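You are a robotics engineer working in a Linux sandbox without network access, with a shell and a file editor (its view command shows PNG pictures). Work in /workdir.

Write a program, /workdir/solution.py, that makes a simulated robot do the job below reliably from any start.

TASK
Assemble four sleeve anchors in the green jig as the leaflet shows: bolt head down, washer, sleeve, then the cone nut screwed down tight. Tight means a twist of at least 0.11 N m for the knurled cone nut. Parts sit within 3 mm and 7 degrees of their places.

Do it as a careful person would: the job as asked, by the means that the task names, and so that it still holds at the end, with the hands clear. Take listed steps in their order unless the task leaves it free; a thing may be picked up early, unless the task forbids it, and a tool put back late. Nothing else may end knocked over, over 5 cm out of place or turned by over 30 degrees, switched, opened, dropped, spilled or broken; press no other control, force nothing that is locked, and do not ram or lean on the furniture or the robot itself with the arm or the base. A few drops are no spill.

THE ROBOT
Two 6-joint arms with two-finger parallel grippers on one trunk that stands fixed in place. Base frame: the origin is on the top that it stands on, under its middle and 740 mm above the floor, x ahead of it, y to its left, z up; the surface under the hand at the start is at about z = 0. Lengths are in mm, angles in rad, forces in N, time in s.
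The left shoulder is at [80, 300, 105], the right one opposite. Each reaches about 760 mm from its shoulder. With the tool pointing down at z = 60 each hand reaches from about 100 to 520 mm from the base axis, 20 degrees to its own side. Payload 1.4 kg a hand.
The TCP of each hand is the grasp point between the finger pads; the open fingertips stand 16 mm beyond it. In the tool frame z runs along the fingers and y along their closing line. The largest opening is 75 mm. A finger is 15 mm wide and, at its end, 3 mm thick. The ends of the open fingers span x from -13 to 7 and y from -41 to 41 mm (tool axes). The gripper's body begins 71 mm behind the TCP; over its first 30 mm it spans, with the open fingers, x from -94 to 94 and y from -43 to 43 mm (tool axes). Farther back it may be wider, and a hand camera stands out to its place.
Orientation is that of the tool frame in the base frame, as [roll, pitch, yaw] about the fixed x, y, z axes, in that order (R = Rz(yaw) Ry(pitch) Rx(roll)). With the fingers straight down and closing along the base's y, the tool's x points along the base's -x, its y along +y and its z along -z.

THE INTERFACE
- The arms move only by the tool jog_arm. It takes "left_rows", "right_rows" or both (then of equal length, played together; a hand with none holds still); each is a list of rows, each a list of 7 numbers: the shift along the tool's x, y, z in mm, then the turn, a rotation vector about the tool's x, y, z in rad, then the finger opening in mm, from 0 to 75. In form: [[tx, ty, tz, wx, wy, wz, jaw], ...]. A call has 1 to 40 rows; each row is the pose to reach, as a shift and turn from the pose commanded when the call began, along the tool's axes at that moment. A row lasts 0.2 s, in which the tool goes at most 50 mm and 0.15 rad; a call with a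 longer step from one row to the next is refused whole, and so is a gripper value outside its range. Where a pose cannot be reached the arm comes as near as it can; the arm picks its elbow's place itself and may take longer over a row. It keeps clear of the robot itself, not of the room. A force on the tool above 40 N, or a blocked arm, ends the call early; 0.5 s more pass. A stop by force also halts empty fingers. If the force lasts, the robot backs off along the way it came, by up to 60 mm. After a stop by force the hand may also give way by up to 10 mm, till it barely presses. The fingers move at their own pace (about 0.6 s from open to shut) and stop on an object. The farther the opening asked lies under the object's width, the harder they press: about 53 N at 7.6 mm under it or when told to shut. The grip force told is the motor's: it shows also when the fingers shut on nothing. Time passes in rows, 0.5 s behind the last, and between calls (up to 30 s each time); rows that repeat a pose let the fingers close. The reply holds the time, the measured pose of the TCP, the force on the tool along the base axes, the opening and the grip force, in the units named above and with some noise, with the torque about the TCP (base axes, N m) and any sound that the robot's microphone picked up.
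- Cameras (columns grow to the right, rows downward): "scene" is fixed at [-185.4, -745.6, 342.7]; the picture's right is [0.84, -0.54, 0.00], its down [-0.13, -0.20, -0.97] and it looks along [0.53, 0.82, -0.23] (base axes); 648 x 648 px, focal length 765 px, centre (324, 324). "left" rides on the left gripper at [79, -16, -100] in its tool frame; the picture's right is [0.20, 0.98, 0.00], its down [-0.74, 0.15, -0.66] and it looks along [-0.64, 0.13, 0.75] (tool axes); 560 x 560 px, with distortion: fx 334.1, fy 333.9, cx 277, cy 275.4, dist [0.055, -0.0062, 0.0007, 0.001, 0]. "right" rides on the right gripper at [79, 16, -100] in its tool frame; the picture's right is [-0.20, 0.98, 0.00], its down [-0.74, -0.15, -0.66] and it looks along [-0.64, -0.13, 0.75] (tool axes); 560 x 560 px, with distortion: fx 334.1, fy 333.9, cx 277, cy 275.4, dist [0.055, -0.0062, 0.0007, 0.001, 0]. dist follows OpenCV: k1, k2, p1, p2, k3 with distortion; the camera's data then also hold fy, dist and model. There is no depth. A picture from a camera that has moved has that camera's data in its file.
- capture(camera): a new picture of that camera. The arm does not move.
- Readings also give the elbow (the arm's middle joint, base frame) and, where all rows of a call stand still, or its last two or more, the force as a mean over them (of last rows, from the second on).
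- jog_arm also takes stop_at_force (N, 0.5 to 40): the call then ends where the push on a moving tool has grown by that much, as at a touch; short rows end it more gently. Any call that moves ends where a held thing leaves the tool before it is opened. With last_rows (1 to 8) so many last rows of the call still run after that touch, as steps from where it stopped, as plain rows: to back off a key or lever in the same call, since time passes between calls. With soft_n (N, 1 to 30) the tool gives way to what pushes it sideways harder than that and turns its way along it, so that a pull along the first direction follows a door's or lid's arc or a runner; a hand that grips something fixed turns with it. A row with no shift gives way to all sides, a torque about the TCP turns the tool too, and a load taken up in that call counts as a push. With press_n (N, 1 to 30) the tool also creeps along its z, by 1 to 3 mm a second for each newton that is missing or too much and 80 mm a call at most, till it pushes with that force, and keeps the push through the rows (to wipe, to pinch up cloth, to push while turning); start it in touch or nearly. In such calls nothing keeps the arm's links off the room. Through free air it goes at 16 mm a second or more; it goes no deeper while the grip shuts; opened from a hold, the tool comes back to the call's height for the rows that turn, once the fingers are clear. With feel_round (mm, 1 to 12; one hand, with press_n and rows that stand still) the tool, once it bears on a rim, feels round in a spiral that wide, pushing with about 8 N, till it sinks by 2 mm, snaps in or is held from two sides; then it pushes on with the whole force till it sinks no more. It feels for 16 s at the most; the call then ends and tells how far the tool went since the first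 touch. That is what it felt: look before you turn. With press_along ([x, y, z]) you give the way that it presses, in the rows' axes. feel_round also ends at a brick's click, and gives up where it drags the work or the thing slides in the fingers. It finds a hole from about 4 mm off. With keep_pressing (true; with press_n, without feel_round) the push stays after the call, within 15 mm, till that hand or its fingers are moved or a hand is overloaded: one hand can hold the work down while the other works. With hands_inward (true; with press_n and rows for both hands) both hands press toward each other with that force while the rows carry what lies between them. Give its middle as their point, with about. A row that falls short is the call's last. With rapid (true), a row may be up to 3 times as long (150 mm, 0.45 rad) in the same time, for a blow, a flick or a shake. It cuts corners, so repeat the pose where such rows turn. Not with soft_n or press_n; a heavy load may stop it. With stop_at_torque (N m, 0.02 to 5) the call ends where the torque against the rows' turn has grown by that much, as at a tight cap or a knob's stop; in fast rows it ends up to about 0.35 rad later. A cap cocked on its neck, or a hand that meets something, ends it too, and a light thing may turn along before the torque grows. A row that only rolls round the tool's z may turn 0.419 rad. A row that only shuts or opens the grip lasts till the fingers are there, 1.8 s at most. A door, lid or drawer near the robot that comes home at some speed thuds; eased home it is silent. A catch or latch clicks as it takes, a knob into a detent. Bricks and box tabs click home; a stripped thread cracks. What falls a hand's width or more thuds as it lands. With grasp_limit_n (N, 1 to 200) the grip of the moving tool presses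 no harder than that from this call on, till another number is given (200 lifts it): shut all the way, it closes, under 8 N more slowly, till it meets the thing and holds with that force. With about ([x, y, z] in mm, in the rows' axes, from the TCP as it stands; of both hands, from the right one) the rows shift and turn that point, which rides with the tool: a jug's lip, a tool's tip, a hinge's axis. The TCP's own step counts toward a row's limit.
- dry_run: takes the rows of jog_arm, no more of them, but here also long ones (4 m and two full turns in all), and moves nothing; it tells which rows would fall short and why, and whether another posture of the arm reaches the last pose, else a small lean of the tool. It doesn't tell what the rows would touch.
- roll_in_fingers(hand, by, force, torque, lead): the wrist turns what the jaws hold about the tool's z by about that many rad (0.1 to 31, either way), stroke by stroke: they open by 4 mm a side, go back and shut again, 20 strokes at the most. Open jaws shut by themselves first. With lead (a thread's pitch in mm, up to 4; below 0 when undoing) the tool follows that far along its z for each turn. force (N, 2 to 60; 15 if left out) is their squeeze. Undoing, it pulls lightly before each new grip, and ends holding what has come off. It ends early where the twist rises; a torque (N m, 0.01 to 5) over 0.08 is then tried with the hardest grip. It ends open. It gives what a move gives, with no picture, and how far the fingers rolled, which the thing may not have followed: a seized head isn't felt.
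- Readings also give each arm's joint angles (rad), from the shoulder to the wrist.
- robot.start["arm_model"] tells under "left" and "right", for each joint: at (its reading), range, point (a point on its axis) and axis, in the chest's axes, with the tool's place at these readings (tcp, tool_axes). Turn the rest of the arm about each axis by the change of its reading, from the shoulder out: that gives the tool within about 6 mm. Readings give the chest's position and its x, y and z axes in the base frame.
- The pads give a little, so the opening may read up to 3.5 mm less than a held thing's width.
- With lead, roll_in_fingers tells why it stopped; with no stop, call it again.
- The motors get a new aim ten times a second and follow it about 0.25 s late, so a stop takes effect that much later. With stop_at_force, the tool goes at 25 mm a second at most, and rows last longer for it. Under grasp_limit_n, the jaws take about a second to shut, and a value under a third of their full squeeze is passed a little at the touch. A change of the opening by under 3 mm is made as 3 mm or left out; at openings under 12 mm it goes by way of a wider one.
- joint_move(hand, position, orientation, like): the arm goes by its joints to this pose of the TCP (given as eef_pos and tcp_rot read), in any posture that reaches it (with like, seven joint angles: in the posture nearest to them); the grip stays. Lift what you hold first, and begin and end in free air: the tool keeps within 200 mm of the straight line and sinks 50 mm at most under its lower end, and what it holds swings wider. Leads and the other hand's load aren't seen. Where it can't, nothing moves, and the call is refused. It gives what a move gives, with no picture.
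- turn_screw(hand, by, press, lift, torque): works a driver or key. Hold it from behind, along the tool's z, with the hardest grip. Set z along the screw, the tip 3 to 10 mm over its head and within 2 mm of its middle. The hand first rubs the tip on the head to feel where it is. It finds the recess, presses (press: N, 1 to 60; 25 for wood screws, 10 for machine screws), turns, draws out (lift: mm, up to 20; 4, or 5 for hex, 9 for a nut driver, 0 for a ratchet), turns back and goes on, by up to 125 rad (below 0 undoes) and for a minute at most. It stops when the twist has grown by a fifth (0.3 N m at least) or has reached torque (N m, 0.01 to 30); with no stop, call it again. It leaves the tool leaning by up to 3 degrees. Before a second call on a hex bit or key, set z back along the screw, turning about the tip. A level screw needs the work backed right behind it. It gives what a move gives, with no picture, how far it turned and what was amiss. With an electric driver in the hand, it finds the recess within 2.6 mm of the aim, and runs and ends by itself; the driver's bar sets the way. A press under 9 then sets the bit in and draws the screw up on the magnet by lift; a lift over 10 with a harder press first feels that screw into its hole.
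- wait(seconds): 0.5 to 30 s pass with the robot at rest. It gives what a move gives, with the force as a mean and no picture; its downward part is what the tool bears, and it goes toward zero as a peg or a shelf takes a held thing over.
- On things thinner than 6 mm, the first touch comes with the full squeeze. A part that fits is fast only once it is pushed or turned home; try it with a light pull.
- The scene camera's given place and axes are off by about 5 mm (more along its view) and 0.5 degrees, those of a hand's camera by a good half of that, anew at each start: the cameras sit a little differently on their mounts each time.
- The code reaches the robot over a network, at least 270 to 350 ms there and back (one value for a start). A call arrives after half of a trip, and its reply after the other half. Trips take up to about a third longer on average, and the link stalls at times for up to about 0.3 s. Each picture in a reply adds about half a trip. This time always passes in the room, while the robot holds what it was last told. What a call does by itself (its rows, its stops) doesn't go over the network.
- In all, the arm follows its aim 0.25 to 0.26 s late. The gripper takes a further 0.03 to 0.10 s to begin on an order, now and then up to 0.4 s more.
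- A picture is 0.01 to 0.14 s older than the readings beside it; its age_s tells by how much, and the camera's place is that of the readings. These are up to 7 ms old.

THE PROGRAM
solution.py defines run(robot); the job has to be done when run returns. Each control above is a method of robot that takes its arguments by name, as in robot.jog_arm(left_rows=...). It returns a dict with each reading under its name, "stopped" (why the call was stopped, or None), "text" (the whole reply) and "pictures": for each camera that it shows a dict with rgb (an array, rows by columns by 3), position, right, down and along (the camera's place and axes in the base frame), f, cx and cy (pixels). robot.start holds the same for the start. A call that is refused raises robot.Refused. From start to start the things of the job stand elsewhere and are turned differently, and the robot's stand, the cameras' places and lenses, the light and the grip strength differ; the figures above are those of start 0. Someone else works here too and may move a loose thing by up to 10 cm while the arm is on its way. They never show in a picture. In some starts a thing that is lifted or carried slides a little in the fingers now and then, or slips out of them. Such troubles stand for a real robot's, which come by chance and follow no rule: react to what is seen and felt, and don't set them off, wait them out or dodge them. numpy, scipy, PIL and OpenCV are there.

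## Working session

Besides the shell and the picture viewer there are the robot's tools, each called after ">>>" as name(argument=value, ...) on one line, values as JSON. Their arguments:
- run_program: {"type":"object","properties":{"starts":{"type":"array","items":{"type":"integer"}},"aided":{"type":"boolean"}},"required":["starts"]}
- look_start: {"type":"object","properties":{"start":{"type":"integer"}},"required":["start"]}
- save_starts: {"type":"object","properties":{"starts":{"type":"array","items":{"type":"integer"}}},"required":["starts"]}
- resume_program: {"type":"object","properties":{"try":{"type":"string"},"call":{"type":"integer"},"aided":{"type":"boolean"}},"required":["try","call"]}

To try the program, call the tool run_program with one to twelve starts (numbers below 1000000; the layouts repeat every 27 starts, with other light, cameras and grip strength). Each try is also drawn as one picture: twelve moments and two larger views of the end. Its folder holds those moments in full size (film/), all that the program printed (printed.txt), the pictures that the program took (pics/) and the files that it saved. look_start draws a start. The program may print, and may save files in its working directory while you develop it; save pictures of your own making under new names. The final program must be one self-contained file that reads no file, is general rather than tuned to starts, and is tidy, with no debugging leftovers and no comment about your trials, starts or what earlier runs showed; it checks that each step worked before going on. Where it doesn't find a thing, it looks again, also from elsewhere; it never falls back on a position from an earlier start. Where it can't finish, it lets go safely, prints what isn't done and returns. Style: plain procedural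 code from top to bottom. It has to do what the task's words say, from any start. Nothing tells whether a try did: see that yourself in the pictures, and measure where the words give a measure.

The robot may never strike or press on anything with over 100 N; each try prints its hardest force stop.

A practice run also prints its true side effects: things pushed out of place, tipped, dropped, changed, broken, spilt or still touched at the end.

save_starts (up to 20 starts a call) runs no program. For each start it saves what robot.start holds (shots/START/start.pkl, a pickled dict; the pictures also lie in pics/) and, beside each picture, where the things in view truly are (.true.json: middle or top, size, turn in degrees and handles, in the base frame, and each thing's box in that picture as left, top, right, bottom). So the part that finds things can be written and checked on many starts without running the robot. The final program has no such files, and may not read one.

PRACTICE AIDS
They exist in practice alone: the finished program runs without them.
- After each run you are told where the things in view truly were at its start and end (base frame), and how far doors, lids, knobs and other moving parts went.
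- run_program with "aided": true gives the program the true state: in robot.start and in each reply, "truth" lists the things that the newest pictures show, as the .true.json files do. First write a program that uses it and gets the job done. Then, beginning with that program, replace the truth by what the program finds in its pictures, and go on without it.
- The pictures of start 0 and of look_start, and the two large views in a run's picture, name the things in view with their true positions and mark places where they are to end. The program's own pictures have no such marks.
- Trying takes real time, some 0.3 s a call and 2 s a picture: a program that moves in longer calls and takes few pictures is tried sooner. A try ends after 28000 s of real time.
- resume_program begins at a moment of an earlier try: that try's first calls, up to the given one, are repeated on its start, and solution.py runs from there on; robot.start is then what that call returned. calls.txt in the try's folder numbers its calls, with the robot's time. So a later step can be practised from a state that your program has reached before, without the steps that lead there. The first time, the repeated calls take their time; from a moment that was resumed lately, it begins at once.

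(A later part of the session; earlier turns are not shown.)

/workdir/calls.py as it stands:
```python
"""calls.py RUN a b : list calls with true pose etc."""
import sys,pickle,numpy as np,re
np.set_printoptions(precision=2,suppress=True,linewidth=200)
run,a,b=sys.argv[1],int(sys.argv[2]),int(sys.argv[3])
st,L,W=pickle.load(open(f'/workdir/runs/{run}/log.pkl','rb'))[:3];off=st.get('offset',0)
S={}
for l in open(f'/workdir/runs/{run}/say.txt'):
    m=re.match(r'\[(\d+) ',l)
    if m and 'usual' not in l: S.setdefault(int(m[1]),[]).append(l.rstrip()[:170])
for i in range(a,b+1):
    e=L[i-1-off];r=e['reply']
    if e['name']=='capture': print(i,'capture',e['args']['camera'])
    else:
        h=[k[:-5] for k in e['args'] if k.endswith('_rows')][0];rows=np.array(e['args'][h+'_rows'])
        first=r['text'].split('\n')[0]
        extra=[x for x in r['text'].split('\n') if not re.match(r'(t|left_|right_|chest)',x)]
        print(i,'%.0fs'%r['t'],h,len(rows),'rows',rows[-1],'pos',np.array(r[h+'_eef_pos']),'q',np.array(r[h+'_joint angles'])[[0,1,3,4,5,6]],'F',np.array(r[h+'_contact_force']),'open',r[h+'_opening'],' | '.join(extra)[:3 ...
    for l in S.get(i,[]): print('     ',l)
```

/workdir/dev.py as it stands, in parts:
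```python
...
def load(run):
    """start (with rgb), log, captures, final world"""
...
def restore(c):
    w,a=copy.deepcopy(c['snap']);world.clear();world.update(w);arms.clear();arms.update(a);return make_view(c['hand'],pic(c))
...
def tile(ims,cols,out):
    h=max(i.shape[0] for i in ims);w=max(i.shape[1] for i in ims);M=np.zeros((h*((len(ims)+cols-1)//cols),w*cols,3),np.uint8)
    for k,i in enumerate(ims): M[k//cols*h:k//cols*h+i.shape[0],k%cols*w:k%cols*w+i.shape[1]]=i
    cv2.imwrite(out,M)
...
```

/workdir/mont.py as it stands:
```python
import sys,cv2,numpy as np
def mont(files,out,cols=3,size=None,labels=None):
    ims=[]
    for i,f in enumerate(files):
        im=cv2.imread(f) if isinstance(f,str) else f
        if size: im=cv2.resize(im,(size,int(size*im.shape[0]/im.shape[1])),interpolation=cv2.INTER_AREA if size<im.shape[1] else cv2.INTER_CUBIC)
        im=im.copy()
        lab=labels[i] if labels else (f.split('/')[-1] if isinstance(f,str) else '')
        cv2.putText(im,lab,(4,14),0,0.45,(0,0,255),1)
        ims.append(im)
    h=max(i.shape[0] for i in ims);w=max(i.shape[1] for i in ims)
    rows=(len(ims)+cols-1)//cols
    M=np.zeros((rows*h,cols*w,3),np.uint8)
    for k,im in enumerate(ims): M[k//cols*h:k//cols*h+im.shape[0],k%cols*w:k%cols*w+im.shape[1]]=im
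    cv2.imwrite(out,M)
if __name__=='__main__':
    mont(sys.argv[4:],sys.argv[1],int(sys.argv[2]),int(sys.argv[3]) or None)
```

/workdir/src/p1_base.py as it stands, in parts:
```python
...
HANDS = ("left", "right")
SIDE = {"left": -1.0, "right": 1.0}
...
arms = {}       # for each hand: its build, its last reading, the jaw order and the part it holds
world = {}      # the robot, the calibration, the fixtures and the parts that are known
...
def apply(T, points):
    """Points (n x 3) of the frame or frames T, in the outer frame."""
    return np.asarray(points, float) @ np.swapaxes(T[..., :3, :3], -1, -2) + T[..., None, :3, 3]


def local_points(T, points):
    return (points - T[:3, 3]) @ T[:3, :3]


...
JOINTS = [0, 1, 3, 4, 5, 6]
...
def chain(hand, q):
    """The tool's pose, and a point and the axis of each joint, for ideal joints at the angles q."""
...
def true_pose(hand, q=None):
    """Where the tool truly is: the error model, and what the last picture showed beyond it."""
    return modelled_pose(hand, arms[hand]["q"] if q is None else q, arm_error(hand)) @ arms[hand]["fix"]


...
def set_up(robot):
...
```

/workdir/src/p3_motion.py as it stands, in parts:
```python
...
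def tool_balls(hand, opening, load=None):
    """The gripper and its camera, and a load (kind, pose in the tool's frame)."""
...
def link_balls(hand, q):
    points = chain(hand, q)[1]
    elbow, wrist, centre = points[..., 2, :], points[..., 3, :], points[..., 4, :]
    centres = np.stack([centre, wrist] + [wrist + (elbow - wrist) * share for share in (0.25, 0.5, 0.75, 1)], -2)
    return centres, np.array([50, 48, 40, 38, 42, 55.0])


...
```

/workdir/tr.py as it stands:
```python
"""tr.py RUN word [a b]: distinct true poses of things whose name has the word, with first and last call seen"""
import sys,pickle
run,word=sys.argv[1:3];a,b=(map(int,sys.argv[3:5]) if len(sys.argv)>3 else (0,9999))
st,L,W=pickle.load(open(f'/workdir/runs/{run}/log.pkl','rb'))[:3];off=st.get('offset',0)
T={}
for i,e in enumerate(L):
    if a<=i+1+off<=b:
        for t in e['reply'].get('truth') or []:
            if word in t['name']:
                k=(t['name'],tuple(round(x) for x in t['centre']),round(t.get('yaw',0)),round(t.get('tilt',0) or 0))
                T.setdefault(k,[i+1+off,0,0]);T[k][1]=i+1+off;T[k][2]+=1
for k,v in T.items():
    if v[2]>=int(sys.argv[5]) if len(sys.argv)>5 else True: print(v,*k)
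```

```bash
cd /workdir; cat src/p1_base.py
```

```text
"""Assemble four sleeve anchors in the green jig: bolts, washers, sleeves, then cone nuts.

Poses are 4 x 4 frames in the base frame, in mm. A part's frame has its origin in the middle of
its lower end and z along its axis. The arms' readings are off by millimetres and degrees, so every
picture of the jig and the two boards also corrects a model of each arm's errors.
"""
from itertools import product

import cv2
import numpy as np
from scipy.spatial import ConvexHull
from scipy.spatial.transform import Rotation

HANDS = ("left", "right")
SIDE = {"left": -1.0, "right": 1.0}
DEG = np.pi / 180
X, Y, Z = np.eye(3)
TALLEST = 112.0   # nothing of the job stands higher

arms = {}       # for each hand: its build, its last reading, the jaw order and the part it holds
world = {}      # the robot, the calibration, the fixtures and the parts that are known


# ---------------------------------------------------------------- frames

def unit(v):
    return v / np.maximum(np.linalg.norm(v, axis=-1, keepdims=True), 1e-9)


def rot(vector):
    vector = np.array(vector, float)
    return Rotation.from_rotvec(vector.reshape(-1, 3)).as_matrix().reshape(vector.shape[:-1] + (3, 3))


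def spin(axis, angle):
    return rot(np.asarray(angle, float)[..., None] * axis)


def rotvec(R):
    return Rotation.from_matrix(np.array(R).reshape(-1, 3, 3)).as_rotvec().reshape(R.shape[:-2] + (3,))


def frame(R=np.eye(3), p=(0, 0, 0)):
    p = np.asarray(p, float)
    T = np.zeros(np.broadcast_shapes(R.shape[:-2], p.shape[:-1]) + (4, 4))
    T[..., :3, :3], T[..., :3, 3], T[..., 3, 3] = R, p, 1
    return T


def inv(T):
    R = np.swapaxes(T[..., :3, :3], -1, -2)
    return frame(R, -(R @ T[..., :3, 3:])[..., 0])


def apply(T, points):
    """Points (n x 3) of the frame or frames T, in the outer frame."""
    return np.asarray(points, float) @ np.swapaxes(T[..., :3, :3], -1, -2) + T[..., None, :3, 3]


def local_points(T, points):
    return (points - T[:3, 3]) @ T[:3, :3]


def spot(T, point):
    return T[..., :3, :3] @ np.asarray(point, float) + T[..., :3, 3]


def shifted(T, by):
    return frame(T[..., :3, :3], T[..., :3, 3] + by)


def nudged(T, step, pivot):
    """T turned by step[3:6] about the pivot and shifted by step[:3], along the outer axes."""
    R = rot(step[..., 3:6])
    return frame(R, pivot - (R @ pivot[..., None])[..., 0] + step[..., :3]) @ T


def gap(A, B):
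    """The shift and the turn that lead from A to B."""
    turn = rotvec(B[..., :3, :3] @ np.swapaxes(A[..., :3, :3], -1, -2))
    return np.concatenate([B[..., :3, 3] - A[..., :3, 3], turn], -1)


def flat_pose(x, y, yaw, z=0.0):
    return frame(spin(Z, yaw), np.stack(np.broadcast_arrays(x, y, z), -1))


def wrap(angle, period=2 * np.pi):
    return (angle + period / 2) % period - period / 2


def grid(*axes):
    return np.stack(np.meshgrid(*axes, indexing="ij"), -1).reshape(-1, len(axes))


# ---------------------------------------------------------------- the arms and their errors

JOINTS = [0, 1, 3, 4, 5, 6]
CAMERA_MOUNT = {"left": frame(rot([-0.5992, -0.4879, 1.3038]), [78.7, -16.4, -100.2]),
                "right": frame(rot([-0.5144, -0.6326, 1.6897]), [78.7, 16.4, -100.2])}
LINK_WEIGHTS = np.array([1.2, 1.0, 0.45, 0.4, 0.7]) * 9.81e-3

# The calibration holds, for each arm, joint offsets, sag under load, play, the error of its foot and
# that of its camera; behind the two arms follow x, y and yaw of each fixture.
OFFSET, SAG, PLAY, FOOT, MOUNT = (slice(0, 6), slice(6, 10), slice(10, 12), slice(12, 18), slice(18, 24))
ARM_MEAN = np.r_[np.zeros(6), np.array([0.05, 0.0, 0.3, 0.25, 0.15, 0.15]) * DEG, np.zeros(12)]
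ARM_SPREAD = np.r_[np.array([0.9, 0.7, 0.8, 1.9, 1.9, 3.0, 0.04, 0.08, 0.15, 0.3, 0.1, 0.15]) * DEG,
                   5, 5, 2.5, np.array([0.7, 0.9, 0.2]) * DEG, 1.8, 1.8, 3.5, np.full(3, 0.2 * DEG)]
FIXTURES = ("jig", "rack", "board")
SLOT = {"left": np.arange(24), "right": np.arange(24, 48),
        "jig": np.arange(48, 51), "rack": np.arange(51, 54), "board": np.arange(54, 57)}


def set_up_arm(hand, start):
    """Link lengths and joint ranges, from the model that the robot gives of itself."""
    model = start["arm_model"][hand]
    at, points = np.array(model["at"])[JOINTS], np.array(model["point"])[JOINTS] + start["chest position"]
    axes, tool = np.array(model["axis"])[JOINTS], np.array(model["tool_axes"])
    tcp = np.array(model["tcp"]) + start["chest position"]
    centre = points[4] + axes[4] * ((points[3] - points[4]) @ axes[4])
    fore = points[3] - points[2]
    arms[hand] = dict(
        foot=np.r_[points[0, :2], points[1, 2]], neck=np.linalg.norm((points[1] - points[0])[:2]),
        upper=np.linalg.norm(points[2] - points[1]), fore=np.linalg.norm(fore),
        wrist=np.linalg.norm(centre - points[3]), tool=tool @ (tcp - centre) * [1, 0, 1],
        crook=at[1] + at[2] - np.arctan2(fore @ np.cross(axes[1], Z), fore[2]),
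        range=np.array(model["range"])[JOINTS], jaw=75.0, held=None, fix=np.eye(4), mounted=False, parked=False)


def chain(hand, q):
    """The tool's pose, and a point and the axis of each joint, for ideal joints at the angles q."""
    arm, side = arms[hand], SIDE[hand]
    swing = spin(Z, side * q[..., 0])
    shoulder = arm["foot"] + swing[..., 0] * arm["neck"]
    elbow = shoulder + (swing @ spin(Y, q[..., 1]))[..., 2] * arm["upper"]
    wrist = elbow + (swing @ spin(Y, q[..., 1] + q[..., 2] - arm["crook"]))[..., 2] * arm["fore"]
    bend = swing @ spin(Y, q[..., 1] + q[..., 2] + q[..., 3])
    centre = wrist + bend[..., 2] * arm["wrist"]
    R = bend @ spin(X, side * (q[..., 4] - np.pi / 2)) @ spin(Z, side * q[..., 5])
    points = np.stack([arm["foot"] + 0 * elbow, shoulder, elbow, wrist, centre, centre], -2)
    axes = np.stack([side * swing[..., 2]] + [swing[..., 1]] * 3 + [side * bend[..., 0], side * R[..., 2]], -2)
    return frame(R, centre + R @ arm["tool"]), points, axes


def ideal_angles(hand, T):
    """The joint angles of an ideal arm for the pose T, and by how many mm the pose is within its span."""
    arm, side = arms[hand], SIDE[hand]
    centre = spot(T, -arm["tool"]) - arm["foot"]
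    swing = np.arctan2(centre[..., 1], centre[..., 0])
    R = spin(Z, -swing) @ T[..., :3, :3]
    bend = np.arctan2(R[..., 0, 2], R[..., 2, 2]) % (2 * np.pi)
    out = np.hypot(centre[..., 0], centre[..., 1]) - arm["neck"] - arm["wrist"] * np.sin(bend)
    up = centre[..., 2] - arm["wrist"] * np.cos(bend)
    a, b, span = arm["upper"], arm["fore"], np.hypot(out, up)
    shoulder = np.arctan2(out, up) - np.arccos(np.clip((a * a + span ** 2 - b * b) / (2 * a * span), -1, 1))
    elbow = np.arccos(np.clip((span ** 2 - a * a - b * b) / (2 * a * b), -1, 1)) + arm["crook"]
    R = spin(Y, -bend) @ R
    yaw, roll = np.arctan2(-R[..., 1, 2], R[..., 2, 2]), np.arctan2(-R[..., 0, 1], R[..., 0, 0])
    q = [side * swing, shoulder, elbow, bend - shoulder - elbow, np.pi / 2 + side * yaw, side * roll]
    return np.stack(q, -1), a + b - span


def gravity_torques(hand, q):
    T, points, axes = chain(hand, q)
    masses = np.stack([points[..., 1:3, :].mean(-2), points[..., 2:4, :].mean(-2), points[..., 3:5, :].mean(-2),
                       points[..., 4, :], spot(T, [-40, 0, -85])], -2)
    lever = masses[..., None, :, :] - points[..., 1:5, None, :]
    moment = axes[..., 1:5, None, 1] * lever[..., 0] - axes[..., 1:5, None, 0] * lever[..., 1]
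    return (moment * LINK_WEIGHTS * np.triu(np.ones((4, 5)))).sum(-1)


def joint_errors(hand, q, error):
    torque = gravity_torques(hand, q)
    off = error[..., OFFSET] + np.zeros_like(q)
    off[..., 1:5] += error[..., SAG] * torque
    off[..., 3:5] += error[..., PLAY] * np.tanh(torque[..., 2:] / 0.1)
    return off


def foot_error(hand, error):
    return nudged(np.eye(4), error[..., FOOT], arms[hand]["foot"] * [1, 1, 0.6])


def arm_error(hand):
    return world["state"][SLOT[hand]]


def modelled_pose(hand, q, error):
    return foot_error(hand, error) @ chain(hand, q + joint_errors(hand, q, error))[0]


def camera_mount(hand, error):
    return CAMERA_MOUNT[hand] @ nudged(np.eye(4), error[..., MOUNT], np.zeros(3))


def true_pose(hand, q=None):
    """Where the tool truly is: the error model, and what the last picture showed beyond it."""
    return modelled_pose(hand, arms[hand]["q"] if q is None else q, arm_error(hand)) @ arms[hand]["fix"]


def motor_angles(hand, T):
    """The readings at which the tool truly stands at T, and how far inside the joints' ranges they lie."""
    error, limits = arm_error(hand), arms[hand]["range"]
    q, slack = ideal_angles(hand, inv(foot_error(hand, error)) @ T @ inv(arms[hand]["fix"]))
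    q = q - joint_errors(hand, q - error[OFFSET], error)
    room = np.minimum(q - limits[:, 0], limits[:, 1] - q).min(-1)
    return q, np.minimum(room, (slack - 8) / 150)


def note_reading(reply):
    for hand in HANDS:
        read = frame(Rotation.from_euler("xyz", reply[hand + "_tcp_rot"]).as_matrix(), reply[hand + "_eef_pos"])
        arms[hand].update(read=read, q=ideal_angles(hand, read)[0], opening=reply[hand + "_opening"],
                          force=np.array(reply[hand + "_contact_force"]),
                          torque=np.array(reply[hand + "_ft_torque"]))
    return reply


def set_up(robot):
    world.update(robot=robot, state=np.r_[ARM_MEAN, ARM_MEAN, np.zeros(9)], found=set(), leaflet=None, parts=[],
                 ceiling=TALLEST, hints=[], mistaken=[], troubles=0, gone=0, random=np.random.default_rng(1),
                 spread=np.diag(np.r_[ARM_SPREAD, ARM_SPREAD, np.ones(9)] ** 2))
    for hand in HANDS:
        set_up_arm(hand, robot.start)
    note_reading(robot.start)
    for arm in arms.values():
        arm["aim"] = arm["read"]
```

```bash
cd /workdir; export OMP_NUM_THREADS=1; cat dev.py | head -60; cat t39.py | head -40; cat > t41.py <<'E'
import pickle,glob,re,collections,numpy as np
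C=collections.Counter()
for f in sorted(glob.glob('runs/01[4-7]*/log.pkl')):
    st,L,W=pickle.load(open(f,'rb'))[:3]
    for e in L:
        t=e['reply'].get('text','')
        for m in re.findall(r'row \d+: ([^;)]*)',t): C[(f.split('/')[1][:3],m)]+=1
for k,v in C.items(): print(k,v)
E
python t41.py
```

```text
import pickle,types,sys,time,glob,copy,os,json
for _f in ['p1_base','p2_vision','p2b_locate','p2c_parts','p3_motion','p4_plan','p5_handle','p6_task']:
    try: _s=open(f'/workdir/src/{_f}.py').read()
    except FileNotFoundError: continue
    exec(compile(_s,f'/workdir/src/{_f}.py','exec'))
from mont import mont
np.set_printoptions(precision=2,suppress=True,linewidth=190)
def say(*a): pass
def rgb_of(run,i,cam): return cv2.imread(f'/workdir/runs/{run}/pics/{i:03d}_{cam}.png')[...,::-1].copy()
def load(run):
    """start (with rgb), log, captures, final world"""
    st,L,W=pickle.load(open(f'/workdir/runs/{run}/log.pkl','rb'))[:3];out=[]
    for c in st['pictures']:
        if os.path.exists(f'/workdir/runs/{run}/pics/000_{c}.png'): st['pictures'][c]['rgb']=rgb_of(run,0,c)
    prev=st;names=sorted(int(os.path.basename(f)[:3]) if os.path.basename(f)[3]=='_' else int(os.path.basename(f)[:4]) for f in glob.glob(f'/workdir/runs/{run}/pics/*.png'));names=[n for n in names if n>0]
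    for i,e in enumerate(L):
        if e['name']=='capture':
            c=e['args']['camera'];out.append(dict(e['reply']['pictures'][c],hand=c,read=prev,truth=e['reply'].get('truth'),i=names[len(out)],call=i+1,snap=e['snap'],run=run))
        elif 'left_eef_pos' in e['reply']: prev=e['reply']
    return st,L,out,W
def pic(c): return dict(c,rgb=rgb_of(c['run'],c['i'],c['hand']))
def restore(c):
    w,a=copy.deepcopy(c['snap']);world.clear();world.update(w);arms.clear();arms.update(a);return make_view(c['hand'],pic(c))
def truths(st,caps):
    T={}
    for tr in [st.get('truth')]+[c['truth'] for c in caps]:
        for t in tr or []: T.setdefault(t['name'],{})[tuple(t['centre'])]=t
    return T
def drawv(view,sets,zoom=2,box=None):
    im=cv2.resize(view['rgb'][...,::-1],None,fx=zoom,fy=zoom,interpolation=cv2.INTER_CUBIC)
    for uv,col in sets:
        for u in uv: cv2.circle(im,tuple(int(round(((x+.5)*zoom-.5)*8)) for x in u),6,col,-1,cv2.LINE_AA,3)
    if box is not None: im=im[max(box[1],0)*zoom:box[3]*zoom,max(box[0],0)*zoom:box[2]*zoom]
    return im
def overlay(view,zoom=2,box=(0,0,560,300)):
    sets=[];cam=view['pose']
    for n in world['found']: sets.append((visible_edges(view,SHAPES[n],inv(cam)@fixture_pose(n),screens_for(view,cam,n))[1],(0,0,255) if n in view.get('fixtures',[]) else (255,0,255)))
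    for p in world['parts']:
        if p['pose'] is not None: sets.append((visible_edges(view,SHAPES[p['kind']],inv(cam)@p['pose'],screens_for(view,cam,p))[1],(255,0,0)))
    h=view['held']
    if h is not None: sets.append((visible_edges(view,SHAPES[h['kind']],inv(view['mount'])@h['grip'],screens_for(view,None,h))[1],(0,255,0)))
    return drawv(view,sets,zoom,box)
def tile(ims,cols,out):
    h=max(i.shape[0] for i in ims);w=max(i.shape[1] for i in ims);M=np.zeros((h*((len(ims)+cols-1)//cols),w*cols,3),np.uint8)
    for k,i in enumerate(ims): M[k//cols*h:k//cols*h+i.shape[0],k%cols*w:k%cols*w+i.shape[1]]=i
    cv2.imwrite(out,M)
def label(im,s): cv2.putText(im,str(s),(4,16),0,.55,(0,0,255),1,cv2.LINE_AA);return im
def cached(run):
    st,L,caps,W=load(run);w,a,out=pickle.load(open(f'/workdir/v/cache_{run}.pkl','rb'));world.clear();world.update(w);arms.clear();arms.update(a);V=[]
    for c,o in zip(caps,out):
        note_reading(c['read']);v=make_view(c['hand'],pic(c));v.update(o,i=c['i']);V.append(v)
    return V,truths(st,caps)
exec(open('dev.py').read())
out,w,a=pickle.load(open(f'runs/016_start4/probe.pkl','rb'));world.update(w);arms.update(a);world['state'][:48]=0
D=pickle.load(open('v/body2.pkl','rb'))
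for foot in (True,False):
    B=[d for d in D if d['bad'] and d['foot']==foot];c=[]
    for d in B:
        q=d['q'][-1:]*.4+d['q'][-2:-1]*.6;x=clearances(d['hand'],q,tool_balls(d['hand'],30),obstacles(d['hand'])[:7],25.)[0];c.append([x[-1],x[1:].min()])
    print(np.percentile(c,[0,1,5,25,50,75,90,95,99,100],axis=0).T.round(1))
good,bad=pickle.load(open('v/body.pkl','rb'))
print(np.sort([clearances(h,q[None],tool_balls(h,30),obstacles(h),25.)[0].min() for h,q,_ in bad])[-12:].round())
('014', "the arm would meet the robot's body") 12
('017', 'the arm would meet the other arm') 94
```

```bash
cd /workdir; export OMP_NUM_THREADS=1; cat > t41.py <<'E'
exec(open('dev.py').read())
import re
for f in sorted(glob.glob('runs/017*/log.pkl')):
    st,L,W=pickle.load(open(f,'rb'))[:3];world.update(W[0]);arms.update(W[1]);last=None
    for i,e in enumerate(L):
        r=e['reply'];t=r.get('text','')
        if 'would meet' in t:
            h='left' if 'left_rows' in e['args'] else 'right';o=HANDS[h=='left']
            q=np.array(r[h+'_joint angles'])[JOINTS];qo=np.array(r[o+'_joint angles'])[JOINTS]
            if last is not None and np.abs(q-last).max()<.06: continue
            last=q;P=chain(h,q)[1]
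            print(f.split('/')[1],i+1,h,q,'other',qo[:3],'elbow',P[2].round(),'wrist',P[3].round(),'centre',P[4].round(),'tcp',np.round(r[h+'_eef_pos']))
E
python t41.py; grep -o "row [0-9]*: [a-z' ]*" -h runs/016_start*/printed.txt | head -3; python - <<'E'
import pickle,collections,re
for r in ('016_start1','016_start4'):
    out,w,a=pickle.load(open(f'/workdir/runs/{r}/probe.pkl','rb'))
    print(type(out),len(out),str(out[0])[:300])
    C=collections.Counter(m for o in out for m in re.findall(r"would meet ([a-z' ]*)",str(o)));print(C)
E
```

```text
017_start2 448 left [ 1.55  0.71  1.02  1.41  1.88 -0.84] other [-0.74 -0.35  1.24] elbow [ 64. 107. 305.] wrist [  69. -144.  325.] centre [  69. -144.  251.] tcp [ 151. -114.  102.]
017_start2 457 left [1.51 0.81 0.87 1.47 2.13 1.67] other [-0.73 -0.34  1.24] elbow [ 73.  88. 286.] wrist [  88. -161.  319.] centre [  88. -160.  245.] tcp [ 139. -159.   80.]
017_start2 466 left [ 1.57  0.74  1.03  1.42  1.91 -1.35] other [-0.73 -0.35  1.24] elbow [ 59. 103. 301.] wrist [  59. -149.  312.] centre [  59. -147.  238.] tcp [ 154. -132.   96.]
017_start2 480 left [ 1.56  0.55  1.02  1.45  1.91 -1.26] other [-0.73 -0.35  1.24] elbow [ 62. 143. 331.] wrist [  66. -101.  393.] centre [  66. -111.  319.] tcp [ 161. -115.  176.]
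017_start2 493 left [ 1.62  0.74  1.04  1.44  1.97 -1.37] other [-0.73 -0.35  1.24] elbow [ 50. 101. 299.] wrist [  36. -150.  306.] centre [  37. -144.  232.] tcp [ 142. -130.   97.]
017_start2 569 left [ 1.55  0.71  0.99  1.49  1.88 -1.22] other [-0.73 -0.34  1.24] elbow [ 64. 107. 305.] wrist [  68. -144.  331.] centre [  68. -140.  257.] tcp [ 159. -116.  113.]
017_start2 587 left [1.52 0.79 0.9  1.45 2.15 1.66] other [-0.73 -0.35  1.24] elbow [ 71.  93. 291.] wrist [  83. -157.  323.] centre [  83. -157.  249.] tcp [ 137. -159.   85.]
017_start2 596 left [ 1.57  0.54  1.06  1.41  1.88 -1.38] other [-0.73 -0.34  1.24] elbow [ 61. 144. 332.] wrist [  62. -102.  385.] centre [  62. -112.  312.] tcp [ 154. -123.  167.]
017_start2 604 left [ 1.67  0.61  1.1   1.39  2.03 -1.03] other [-0.72 -0.34  1.23] elbow [ 43. 129. 321.] wrist [  18. -120.  347.] centre [  18. -124.  273.] tcp [ 126. -118.  140.]
<class 'list'> 560 ('left', array([[ 0.12406652,  0.36686091,  1.35758759,  1.39798529,  1.56178308,
         0.01927602],
       [ 0.03678233,  0.30750684,  1.42548132,  1.37436614,  1.55763159,
        -0.16720755],
       [-0.05050187,  0.24815277,  1.49337504,  1.35074699,  1.5534801 ,
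        -0.35369113],
      
Counter({"the robot's body": 495, 'the other arm': 14})
<class 'list'> 560 ('left', array([[-3.92099337e-01,  1.46549603e-01,  1.67264768e+00,
         1.32886539e+00,  1.54872432e+00, -3.63701754e-01],
       [-3.55299437e-01,  1.58761466e-01,  1.63997867e+00,
         1.35099347e+00,  1.52512918e+00, -3.02102061e-01],
       [-3.18499538e-01,  1.70973328e-01,  1.60730966
Counter({"the robot's body": 480, 'the other arm': 11})
```

```bash
cd /workdir; export OMP_NUM_THREADS=1; grep -nE "TAKE|PUT|SEAT|SCREW|TROUBLE|survey|stray|doubt" runs/017_start3/say.txt | cut -c1-150 | sed -n '26,100p'; python tr.py 017_start3 sleeve 0 9999 2; python tr.py 017_start3 nut 0 9999 2
```

```text
136:[182 368s] TAKE right sleeve [ 280. -177.   29.] pitch 8 rating 1.88 
142:[191 387s] SEAT right sleeve 0 1.76
151:[201 404s] TAKE right sleeve [ 277. -246.   29.] pitch 8 rating 1.88 
157:[209 418s] SEAT right sleeve 1 1.77
159:[210 421s] TROUBLE the sleeve has left the fingers
174:[216 432s] stray sleeve 0.69 1.7 0.03 [ 326. -124.   10.]
175:[216 432s] TAKE left sleeve [ 111. -122.    8.] pitch -56 rating 1.85 relay
181:[225 458s] PUT left sleeve [230. 130.  29.] standing 1.86
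185:[232 476s] TROUBLE the sleeve is not where it was
199:[238 490s] stray sleeve 0.8 1.9 1.0 [230. 152.  29.]
200:[238 490s] TAKE left sleeve [230. 152.  29.] pitch 24 rating 1.98 
207:[247 511s] SEAT left sleeve 1 1.97
217:[258 528s] TAKE right sleeve [ 326. -124.   10.] pitch -55 rating 1.82 relay
223:[267 553s] PUT right sleeve [ 350. -180.   29.] standing 1.95
225:[268 562s] TROUBLE the sleeve has left the fingers
237:[278 588s] doubt sleeve 0.54 3.7 0.13 [ 381. -133.    9.]
246:[288 624s] doubt sleeve 0.5 3.3 0.0 [ 380. -134.    9.]
247:[288 624s] TAKE right sleeve [ 271. -338.    9.] pitch -56 rating 1.82 relay
253:[296 645s] PUT right sleeve [ 330. -210.   29.] standing 1.95
257:[303 658s] TAKE right sleeve [ 329. -210.   29.] pitch 16 rating 1.96 
263:[311 676s] SEAT right sleeve 2 1.94
274:[323 695s] TROUBLE no sleeve can be taken
287:[329 714s] TROUBLE no sleeve can be taken
298:[343 748s] TROUBLE no sleeve can be taken
308:[348 762s] TROUBLE no sleeve can be taken
318:[353 776s] TROUBLE no sleeve can be taken
328:[358 791s] TROUBLE no sleeve can be taken
338:[363 804s] TROUBLE no sleeve can be taken
348:[368 819s] TROUBLE no sleeve can be taken
358:[373 833s] TAKE right nut [ 192. -169.   22.] pitch 0 rating 1.57 
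364:[381 850s] SEAT right nut 0 1.77
373:[391 868s] TROUBLE the nut does not show in its place
399:[401 892s] doubt sleeve 0.51 3.2 1.0 [110. -25.  63.]
400:[405 903s] doubt nut 0.43 3.2 -0.0 [152. -49.   9.]
401:[409 915s] doubt nut 0.41 3.0 -0.09 [ 34. -16.  10.]
410:[409 915s] stray nut 0.7 4.0 -0.0 [77. 47.  9.]
411:[409 915s] TAKE right sleeve [110. -25.  63.] pitch 0 rating 0.73 
413:[411 937s] TROUBLE the sleeve is not where it was
428:[421 965s] doubt sleeve 0.47 3.3 0.99 [109. -21.  62.]
489:[506 1256s] doubt sleeve 0.35 2.8 0.49 [130. 671.  20.]
498:[514 1285s] TROUBLE no sleeve can be taken
508:[519 1298s] TROUBLE no sleeve can be taken
518:[534 1350s] TROUBLE no sleeve can be taken
528:[539 1362s] TROUBLE no sleeve can be taken
538:[544 1374s] TROUBLE no sleeve can be taken
548:[552 1406s] TROUBLE no sleeve can be taken
558:[567 1452s] TROUBLE no sleeve can be taken
568:[572 1468s] TAKE right nut [ 277. -119.   10.] pitch 0 rating 1.18 
574:[580 1482s] SEAT right nut 1 1.89
583:[590 1498s] SCREW right 1 4.28
608:[642 1676s] TAKE right nut [ 194. -247.   22.] pitch 0 rating 1.55 
614:[650 1690s] SEAT right nut 2 1.82
624:[661 1713s] SCREW right 2 4.19
[1, 294, 294] anchor sleeve (275, -338, 9) -176 90
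[1, 206, 206] anchor sleeve (281, -246, 29) -20 0
[1, 188, 188] anchor sleeve (284, -177, 29) 95 0
[1, 222, 222] anchor sleeve (114, -123, 9) 90 90
[13, 651, 33] sleeve board (210, -180, 15) -90 0
[190, 191, 2] anchor sleeve (286, -176, 66) 95 0
[192, 193, 2] anchor sleeve (102, -12, 149) 133 2
[196, 197, 2] anchor sleeve (101, -14, 125) 133 1
[199, 225, 27] anchor sleeve (101, -12, 61) 137 0
[208, 209, 2] anchor sleeve (282, -246, 65) -21 0
[211, 264, 54] anchor sleeve (330, -124, 9) -154 90
[224, 225, 2] anchor sleeve (115, -125, 44) 90 90
[226, 227, 2] anchor sleeve (99, -16, 62) 139 7
[228, 252, 25] anchor sleeve (110, -23, 63) 138 19
[230, 244, 15] anchor sleeve (233, 150, 29) 2 0
[246, 247, 2] anchor sleeve (234, 150, 66) 2 0
[250, 251, 2] anchor sleeve (151, -3, 134) 10 1
[253, 254, 2] anchor sleeve (109, -23, 63) 138 19
[253, 254, 2] anchor sleeve (152, -3, 123) 10 1
[255, 388, 126] anchor sleeve (109, -22, 63) 138 18
[256, 584, 321] anchor sleeve (151, -4, 61) 10 0
[266, 267, 2] anchor sleeve (331, -124, 45) -153 90
[268, 715, 440] anchor sleeve (383, -135, 10) -40 93
[295, 296, 2] anchor sleeve (276, -338, 45) -176 90
[297, 298, 2] anchor sleeve (333, -212, 66) 154 179
[299, 300, 2] anchor sleeve (333, -211, 29) 154 180
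[310, 311, 2] anchor sleeve (334, -210, 65) 153 179
[312, 313, 2] anchor sleeve (202, 2, 150) -178 180
[318, 319, 2] anchor sleeve (202, 1, 124) -178 179
[321, 655, 335] anchor sleeve (201, 3, 61) 178 180
[389, 585, 197] anchor sleeve (108, -21, 63) 138 15
[585, 594, 10] anchor sleeve (152, -5, 61) 12 0
[586, 598, 13] anchor sleeve (108, -20, 63) 138 15
[595, 639, 28] anchor sleeve (152, -5, 61) 8 0
[600, 604, 5] anchor sleeve (108, -19, 63) 138 13
[605, 715, 111] anchor sleeve (102, -12, 61) 137 0
[605, 715, 87] anchor sleeve (152, -5, 61) 7 0
[630, 634, 5] anchor sleeve (152, -5, 61) 9 0
[656, 657, 2] anchor sleeve (201, 3, 61) 179 180
[658, 715, 50] anchor sleeve (201, 3, 61) 175 180
[670, 707, 4] anchor sleeve (201, 3, 61) 175 179
[703, 706, 4] anchor sleeve (201, 3, 61) 174 180
[1, 647, 639] knurled cone nut (198, -247, 22) -15 0
[1, 715, 356] knurled cone nut (212, -319, 9) -5 90
[14, 577, 475] knurled cone nut (281, -119, 10) 110 0
[14, 379, 330] knurled cone nut (196, -169, 22) 61 0
[382, 383, 2] knurled cone nut (103, -12, 132) -51 1
[386, 387, 2] knurled cone nut (101, -13, 108) -51 1
[390, 668, 149] knurled cone nut (80, 46, 9) 19 90
[579, 580, 2] knurled cone nut (282, -119, 45) 110 0
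[581, 582, 2] knurled cone nut (152, -4, 130) 108 0
[585, 586, 2] knurled cone nut (151, -5, 109) 108 0
[587, 594, 8] knurled cone nut (151, -5, 109) 68 0
[596, 598, 3] knurled cone nut (151, -5, 108) -176 0
[601, 603, 3] knurled cone nut (151, -5, 107) -59 0
[606, 608, 3] knurled cone nut (151, -5, 106) 59 0
[611, 613, 3] knurled cone nut (151, -5, 104) 173 0
[615, 619, 2] knurled cone nut (151, -4, 103) -72 0
[616, 618, 3] knurled cone nut (151, -5, 103) -72 0
[620, 623, 4] knurled cone nut (151, -5, 102) 44 0
[626, 628, 3] knurled cone nut (151, -5, 101) 167 0
[630, 634, 5] knurled cone nut (151, -5, 100) -32 0
[636, 638, 3] knurled cone nut (151, -5, 100) -34 0
[641, 715, 75] knurled cone nut (151, -5, 100) -35 0
[649, 650, 2] knurled cone nut (199, -246, 59) -15 0
[651, 652, 2] knurled cone nut (202, 3, 132) 93 0
[654, 655, 2] knurled cone nut (203, 2, 117) 94 3
[656, 657, 2] knurled cone nut (202, 2, 110) 98 4
[658, 665, 8] knurled cone nut (201, 3, 109) -17 0
[666, 669, 4] knurled cone nut (201, 3, 108) 103 0
[671, 675, 5] knurled cone nut (201, 3, 106) -135 0
[677, 679, 3] knurled cone nut (201, 3, 105) -14 0
[682, 684, 3] knurled cone nut (201, 3, 104) 106 0
[686, 689, 4] knurled cone nut (201, 3, 103) -126 0
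[691, 695, 5] knurled cone nut (201, 3, 102) -6 0
[697, 700, 4] knurled cone nut (201, 3, 101) 114 0
[704, 706, 3] knurled cone nut (201, 3, 100) -46 0
[708, 715, 8] knurled cone nut (201, 3, 100) -45 0
```

```bash
cd /workdir; export OMP_NUM_THREADS=1; python calls.py 017_start3 216 232 | cut -c1-330; python tr.py 017_start3 bolt 200 260 1;  python tr.py 017_start3 jig 0 999 1
```

```text
216 capture right
      [216 432s] stock nut None [ 207. -317.   11.] 0.0 0.0
      [216 432s] stock nut None [ 277. -118.   10.] 0.67 1.8
      [216 432s] stock nut None [ 193. -168.   22.] 0.85 0.84
      [216 432s] stock nut None [ 194. -246.   22.] 0.0 0.0
      [216 432s] stock sleeve None [ 111. -122.    8.] 0.0 0.0
      [216 432s] stock sleeve 0 [ 98. -11.  62.] 0.0 0.0
      [216 432s] stock sleeve None [ 271. -337.    9.] 0.0 0.0
      [216 432s] stock washer 2 [197.   3.  31.] 0.6 0.76
      [216 432s] stock washer 1 [147.  -4.  31.] 0.53 0.35
      [216 432s] stock washer 3 [247.  10.  31.] 0.61 1.52
      [216 432s] sits washer [ 0.32 -0.01  0.12] 0.6 0.61 1.52
      [216 432s] stray sleeve 0.69 1.7 0.03 [ 326. -124.   10.]
      [216 432s] TAKE left sleeve [ 111. -122.    8.] pitch -56 rating 1.85 relay
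217 442s right 16 rows [ 181.63 -243.92 -257.39    0.66   -0.77    1.15   75.  ] pos [ 232.  -457.8  356.7] q [-0.74 -0.33  1.23  1.43  1.59  0.05] F [ 0.1 -0.3  1.8] open 74.4 right joints allow a turn about the tool's z of: [2.094, -2.269]
218 449s left 29 rows [ 537.56 -288.47 -191.54    0.45    0.25    0.58   43.7 ] pos [  75.5 -119.8  116.9] q [1.65 0.61 1.06 1.51 2.12 1.71] F [ 0.8  2.2 -0.1] open 45.1 left joints allow a turn about the tool's z of: [0.0, -0.175]
219 capture left
      [219 449s] check sleeve ['board', 'jig', 'rack'] [] [ 0.37 -0.56 -0.13] 0.8 1.02
220 451s left 3 rows [15.76 -1.24 56.38 -0.   -0.   -0.   43.7 ] pos [  91.  -122.4   59.1] q [1.61 0.61 1.3  1.26 2.12 1.67] F [-0.9 -3.2 -1.1] open 45.1 left joints allow a turn about the tool's z of: [0.698, -0.349]
221 capture left
      [221 451s] check sleeve ['board', 'jig'] [] [ 0.45 -0.14  0.35] 0.82 1.01
222 454s left 7 rows [19.5   0.03 31.35  0.   -0.   -0.   29.7 ] pos [  91.2 -123.5   24.6] q [1.61 0.63 1.4  1.13 2.12 1.68] F [-0.3  0.3  1.1] open 28.5 left joints allow a turn about the tool's z of: [0.873, -0.349]
      [222 454s] settle 0 [1.23 0.23 1.35]
223 456s left 1 rows [ 0. -0. -0.  0.  0. -0.  0.] pos [  92.9 -123.9   22.8] q [1.61 0.64 1.4  1.13 2.12 1.68] F [ 0.1  2.1 -0.9] open 17.0 left joints allow a turn about the tool's z of: [0.873, -0.349]
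      [223 456s] shut 17.0 [ 2.98 -0.14 -0.38] [ 0.1  2.1 -0.9]
224 458s left 6 rows [-20.16  -0.81 -31.84   0.    -0.     0.     0.  ] pos [  93.2 -123.9   58.4] q [1.61 0.61 1.29 1.26 2.12 1.67] F [ 0.5  0.4 -1.2] open 17.0 left joints allow a turn about the tool's z of: [0.698, -0.349]
225 capture left
      [225 458s] grip [-0.32  0.41 -1.08] [-0.11 -0.58 -0.16] 0.64 open 17.0
      [225 458s] PUT left sleeve [230. 130.  29.] standing 1.86
226 468s left 35 rows [-137.25  248.76   47.04   -0.58    0.36    2.81    0.  ] pos [223.7 119.9  84.2] q [ 1.51  0.13  2.3   1.03  2.46 -1.02] F [2.1 0.8 4.8] open 17.0 left joints allow a turn about the tool's z of: [1.047, -3.316]
227 capture left
      [227 468s] grip [0.14 0.3  0.06] [-0.1   0.65 -0.15] 0.72 open 17.0
228 472s left 10 rows [-28.1  -20.38  25.74   0.06   0.02   0.09   0.  ] pos [220.1 150.7  49.7] q [ 1.51  0.24  2.41  0.99  2.44 -1.03] F [-1.2 -1.2  5.7] open 17.0 left joints allow a turn about the tool's z of: [0.0, -3.316] | hardest press of base, trunk or arm so far: 32 N
      [228 472s] put [-0.94 18.63  3.04] [-1.2 -1.2  5.7]
229 473s left 3 rows [ 4.12  0.15 -2.92 -0.   -0.   -0.    0.  ] pos [220.5 150.   52.1] q [ 1.51  0.23  2.41  0.99  2.44 -1.03] F [ 0.6 -0.3 -1.5] open 17.0 left joints allow a turn about the tool's z of: [0.873, -3.316] | hardest press of base, trunk or arm so far: 32 N
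230 474s left 1 rows [ 0.  -0.   0.  -0.   0.  -0.  29.7] pos [220.  150.   52.9] q [ 1.51  0.24  2.4   1.    2.44 -1.03] F [0.7 1.2 1. ] open 30.0 left joints allow a turn about the tool's z of: [0.873, -3.316] | hardest press of base, trunk or arm so far: 32 N
231 476s left 6 rows [ 29.05   0.95 -20.55  -0.    -0.    -0.    29.7 ] pos [221.4 145.4  87.8] q [ 1.51  0.14  2.33  1.17  2.44 -1.04] F [-0.5  0.3 -1.5] open 30.0 left joints allow a turn about the tool's z of: [0.873, -3.316] | hardest press of base, trunk or arm so far: 32 N
232 capture left
      [232 476s] check sleeve ['rack', 'jig'] [] [0.42 0.44 0.01] 0.32 1.01
      [232 476s] TROUBLE the sleeve is not where it was
[200, 260, 61] hex bolt (250, 10, 60) 70 0
[200, 260, 61] hex bolt (201, 2, 60) -113 0
[200, 260, 61] hex bolt (151, -4, 60) -111 0
[200, 225, 26] hex bolt (102, -12, 60) 127 0
[226, 226, 1] hex bolt (99, -16, 61) 129 8
[227, 227, 1] hex bolt (99, -16, 61) 130 8
[228, 254, 27] hex bolt (109, -21, 61) 128 19
[255, 260, 6] hex bolt (108, -21, 61) 128 18
[1, 715, 707] anchor jig (176, -1, 14) -172 0
```

```bash
cd /workdir; export OMP_NUM_THREADS=1; cat > t42.py <<'E'
exec(open('dev.py').read())
st,L,caps,W=load('017_start3');c=[c for c in caps if c['call']==227][0];restore(c)
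for i in (226,228,229,231):
    r=L[i-1]['reply'];q=np.array(r['left_joint angles'])[JOINTS];T,P,A=chain('left',q)
    print(i,q,'\n',P.round(),'\n axes',A[3:].round(2),'\n tool',T.round(2))
    cs,rs=link_balls('left',q);tb=tool_balls('left',17);tp=apply(true_pose('left',q),tb[:,:3])
    tip=np.array([98,-11,95.])
    print('links',np.linalg.norm(cs-tip,axis=1)-rs,'tool',(np.linalg.norm(tp-tip,axis=1)-tb[:,3]).min(),tb[(np.linalg.norm(tp-tip,axis=1)-tb[:,3]).argmin()],'tip in tool',local_points(true_pose('left',q),tip), 'read',local_points(T,tip))
print(r['text'])
E
python t42.py; ls runs/017_start3/film; cat runs/017_start3/printed.txt | tail -8; grep -c "hardest press" runs/017*/calls.txt
```

```text
226 [ 1.51  0.13  2.3   1.03  2.46 -1.02] 
 [[ 60. 300. 105.]
 [ 61. 280. 105.]
 [ 63. 246. 367.]
 [ 76.  41. 219.]
 [ 74.  65. 149.]
 [ 74.  65. 149.]] 
 axes [[ 1.    0.06  0.  ]
 [ 0.06 -0.95 -0.32]
 [-0.76 -0.25  0.6 ]] 
 tool [[  0.52   0.39   0.76 224.01]
 [  0.32  -0.91   0.25 119.6 ]
 [  0.79   0.12  -0.6   84.49]
 [  0.     0.     0.     1.  ]]
links [ 45.91  88.75 153.17 214.75 271.69 320.33] tool 55.17426675093799 [ -44.    0. -140.   33.] tip in tool [ -90.76   74.31 -131.88] read [ -98.99   71.82 -134.49]
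228 [ 1.51  0.24  2.41  0.99  2.44 -1.03] 
 [[ 60. 300. 105.]
 [ 61. 280. 105.]
 [ 65. 216. 361.]
 [ 75.  49. 173.]
 [ 73.  85. 108.]
 [ 73.  85. 108.]] 
 axes [[ 1.    0.06  0.  ]
 [ 0.05 -0.88 -0.48]
 [-0.74 -0.35  0.57]] 
 tool [[  0.55   0.38   0.74 220.43]
 [  0.17  -0.92   0.35 150.52]
 [  0.82  -0.07  -0.57  49.7 ]
 [  0.     0.     0.     1.  ]]
links [ 49.74  53.12 123.36 188.04 246.89 296.82] tool 70.69009436119164 [ -44.    0. -140.   33.] tip in tool [ -46.7    99.32 -169.65] read [ -56.42   98.67 -173.81]
229 [ 1.51  0.23  2.41  0.99  2.44 -1.03] 
 [[ 60. 300. 105.]
 [ 61. 280. 105.]
 [ 65. 219. 362.]
 [ 75.  49. 175.]
 [ 73.  84. 110.]
 [ 73.  84. 110.]] 
 axes [[ 1.    0.06  0.  ]
 [ 0.05 -0.88 -0.48]
 [-0.75 -0.35  0.57]] 
 tool [[  0.54   0.38   0.75 220.61]
 [  0.17  -0.92   0.35 150.07]
 [  0.82  -0.07  -0.57  52.27]
 [  0.     0.     0.     1.  ]]
links [ 49.95  55.16 125.34 190.   248.84 298.75] tool 70.4050106873469 [ -44.    0. -140.   33.] tip in tool [ -48.96   99.42 -168.  ] read [ -58.66   98.7  -172.11]
231 [ 1.51  0.14  2.33  1.17  2.44 -1.04] 
 [[ 60. 300. 105.]
 [ 61. 280. 105.]
 [ 64. 242. 366.]
 [ 76.  44. 210.]
 [ 74.  79. 146.]
 [ 74.  79. 146.]] 
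 axes [[ 1.    0.06  0.  ]
 [ 0.05 -0.88 -0.48]
 [-0.74 -0.36  0.56]] 
 tool [[  0.55   0.38   0.74 221.4 ]
 [  0.16  -0.92   0.36 145.65]
 [  0.82  -0.07  -0.56  87.78]
 [  0.     0.     0.     1.  ]]
links [ 56.44  81.79 148.11 210.75 268.36 317.45] tool 70.67400350526805 [ -44.    0. -140.   33.] tip in tool [ -77.41   97.8  -148.23] read [ -86.81   96.33 -151.68]
t: 476.4
left_eef_pos: [221.4, 145.4, 87.8]
left_tcp_rot: [-3.011, -0.965, 0.286]
left_contact_force: [-0.5, 0.3, -1.5]
left_ft_torque: [-0.04, -0.03, 0.0]
left_opening: 30.0
left_gripper_force: 0.2
left_joint angles: [1.51, 0.145, 0.0, 2.332, 1.166, 2.442, -1.038]
left_elbow: [64.0, 241.9, 365.9]
right_eef_pos: [231.5, -457.6, 356.4]
right_tcp_rot: [3.11, 0.811, 2.331]
right_contact_force: [0.3, -0.5, -0.6]
right_ft_torque: [0.0, 0.01, 0.03]
right_opening: 74.4
right_gripper_force: 0.1
right_joint angles: [-0.738, -0.332, 0.0, 1.234, 1.429, 1.59, 0.049]
right_elbow: [10.8, -255.1, 355.0]
left joints allow a turn about the tool's z of: [0.873, -3.316]
chest position: [0.1, -0.1, 105.0]
chest axes: [[1.0, 0.0, 0.0], [0.0, 1.0, 0.0], [0.0, 0.0, 1.0]]
hardest press of base, trunk or arm so far: 32 N
00_0s.png
01_52s.png
02_117s.png
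03_191s.png
04_292s.png
05_449s.png
06_636s.png
07_877s.png
08_1098s.png
09_1356s.png
10_1589s.png
11_1917s.png
trouble: no sleeve can be taken
trouble: no sleeve can be taken
trouble: no sleeve can be taken
anchor 1 is not done: it has no sleeve, nut
anchor 2 is done, tightened to 0.20 N m
anchor 3 is done, tightened to 0.20 N m
anchor 4 is not done: it has no sleeve, nut
cpu 394 calls 715
runs/017_start11/calls.txt:0
runs/017_start15/calls.txt:0
runs/017_start19/calls.txt:0
runs/017_start2/calls.txt:0
runs/017_start3/calls.txt:0
runs/017_start5/calls.txt:0
runs/017_start7/calls.txt:0
runs/017_start8/calls.txt:0
runs/017_start9/calls.txt:0
```

```bash
cd /workdir; export OMP_NUM_THREADS=1; cat > t43.py <<'E'
exec(open('dev.py').read())
ims=[]
for s in (0,3,7,12):
    st=pickle.load(open(f'shots/{s}/start.pkl','rb'))
    class R: start=st
    set_up(R);p=st['pictures']['scene'];im=cv2.resize(p['rgb'][...,::-1],None,fx=2,fy=2,interpolation=cv2.INTER_CUBIC)
    Rm=np.array([p['right'],p['down'],p['along']]);pos=np.array(p['position'])
    def pr(P):
        l=(P-pos)@Rm.T;return (l[:,:2]/l[:,2:]*p['f']+[p['cx'],p['cy']])*2,l[:,2]
    for h in HANDS:
        q=arms[h]['q'];cs,rs=link_balls(h,q);u,d=pr(cs)
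        for a,r,z in zip(u,rs,d): cv2.circle(im,tuple(int(x) for x in a),int(r/z*p['f']*2),(0,0,255),1,cv2.LINE_AA)
        if h=='right': c=u[0]
    x,y=int(np.clip(c[0]-330,0,1296-560)),int(np.clip(c[1]-300,0,1296-600));ims.append(im[y:y+600,x:x+560])
tile(ims,2,'v/a.png')
E
python t43.py
```

```text
(no output)
```

View /workdir/v/a.png

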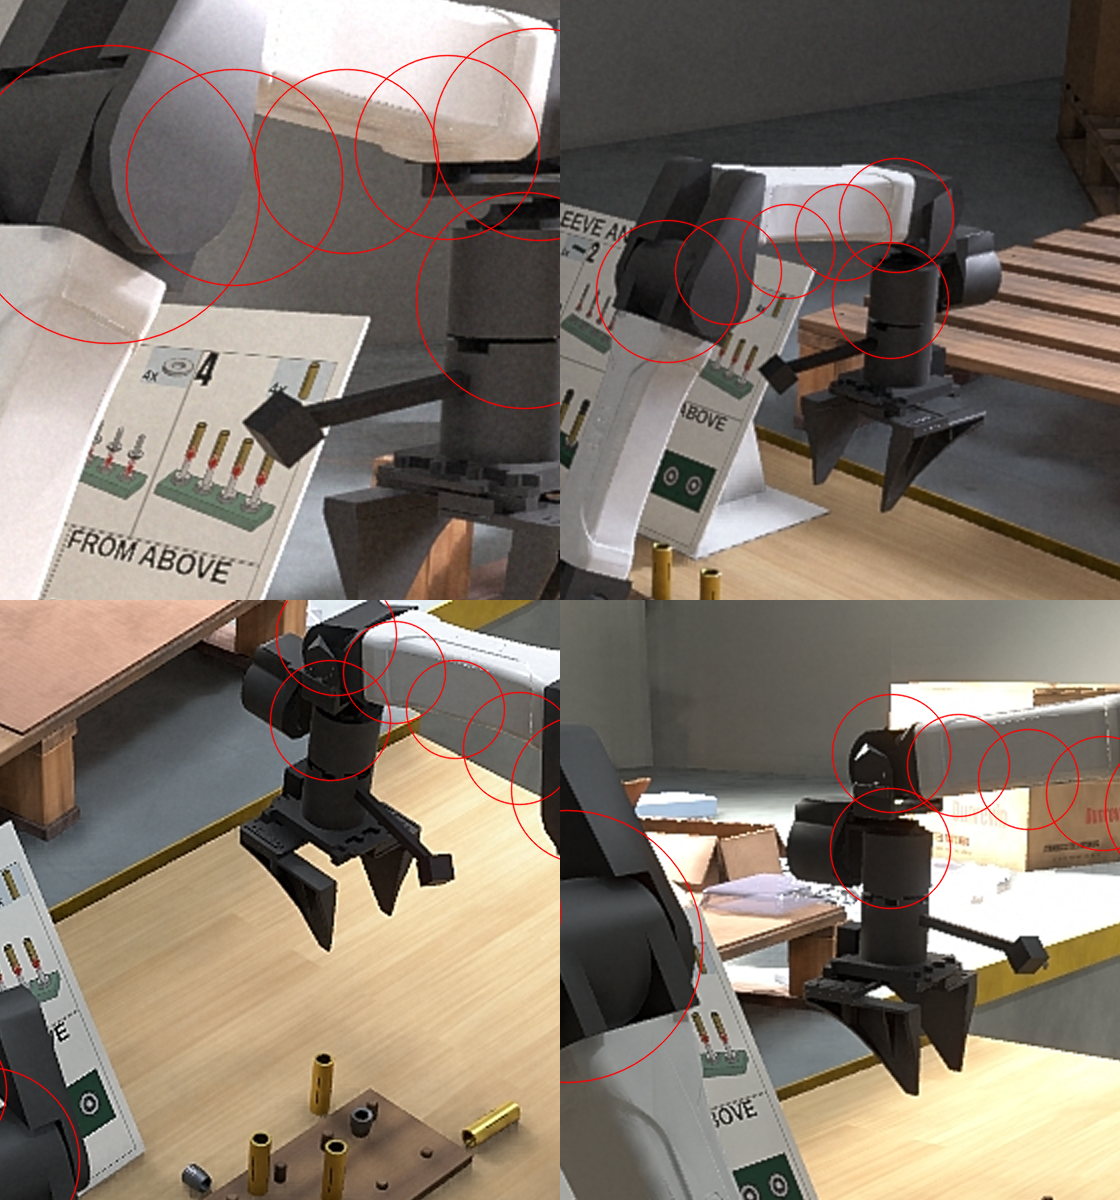

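```bash
cd /workdir; export OMP_NUM_THREADS=1; cat > t43.py <<'E'
exec(open('dev.py').read())
ims=[]
for s in (3,7,12,5,9,16):
    st=pickle.load(open(f'shots/{s}/start.pkl','rb'))
    class R: start=st
    set_up(R);p=st['pictures']['scene'];Zm=3;im=cv2.resize(p['rgb'][...,::-1],None,fx=Zm,fy=Zm,interpolation=cv2.INTER_CUBIC)
    im=np.uint8(255*(im/255.)**.7)
    Rm=np.array([p['right'],p['down'],p['along']]);pos=np.array(p['position'])
    def pr(P):
        l=(P-pos)@Rm.T;return (l[:,:2]/l[:,2:]*p['f']+[p['cx'],p['cy']])*Zm,l[:,2]
    best=None
    for h in HANDS:
        q=arms[h]['q'];T,P,A=chain(h,q);ax=-A[4]*SIDE[h];cen=P[4];a=np.linspace(0,6.29,40)
        e1=A[3];e2=np.cross(ax,e1)
        for d,r,col in ((40,31,(0,0,255)),(92,31,(0,255,0))):
            u,_=pr(cen+ax*d+r*(np.outer(np.cos(a),e1)+np.outer(np.sin(a),e2)));cv2.polylines(im,[np.int32(u)],False,col,1,cv2.LINE_AA)
        for z in (-85,-140,-210):
            u,_=pr(apply(T,np.c_[-44+29*np.cos(a),29*np.sin(a),z+0*a]));cv2.polylines(im,[np.int32(u)],False,(255,128,0),1,cv2.LINE_AA)
        u,d=pr(cen[None])
        if (u>60).all() and (u<648*Zm-60).all() and (best is None or d<best[0]): best=d,u[0]
    if best is None: continue
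    c=best[1];x,y=int(np.clip(c[0]-250,0,648*Zm-500)),int(np.clip(c[1]-220,0,648*Zm-480));ims.append(im[y:y+480,x:x+500])
tile(ims,3,'v/a.png')
E
python t43.py
```

```text
(no output)
```

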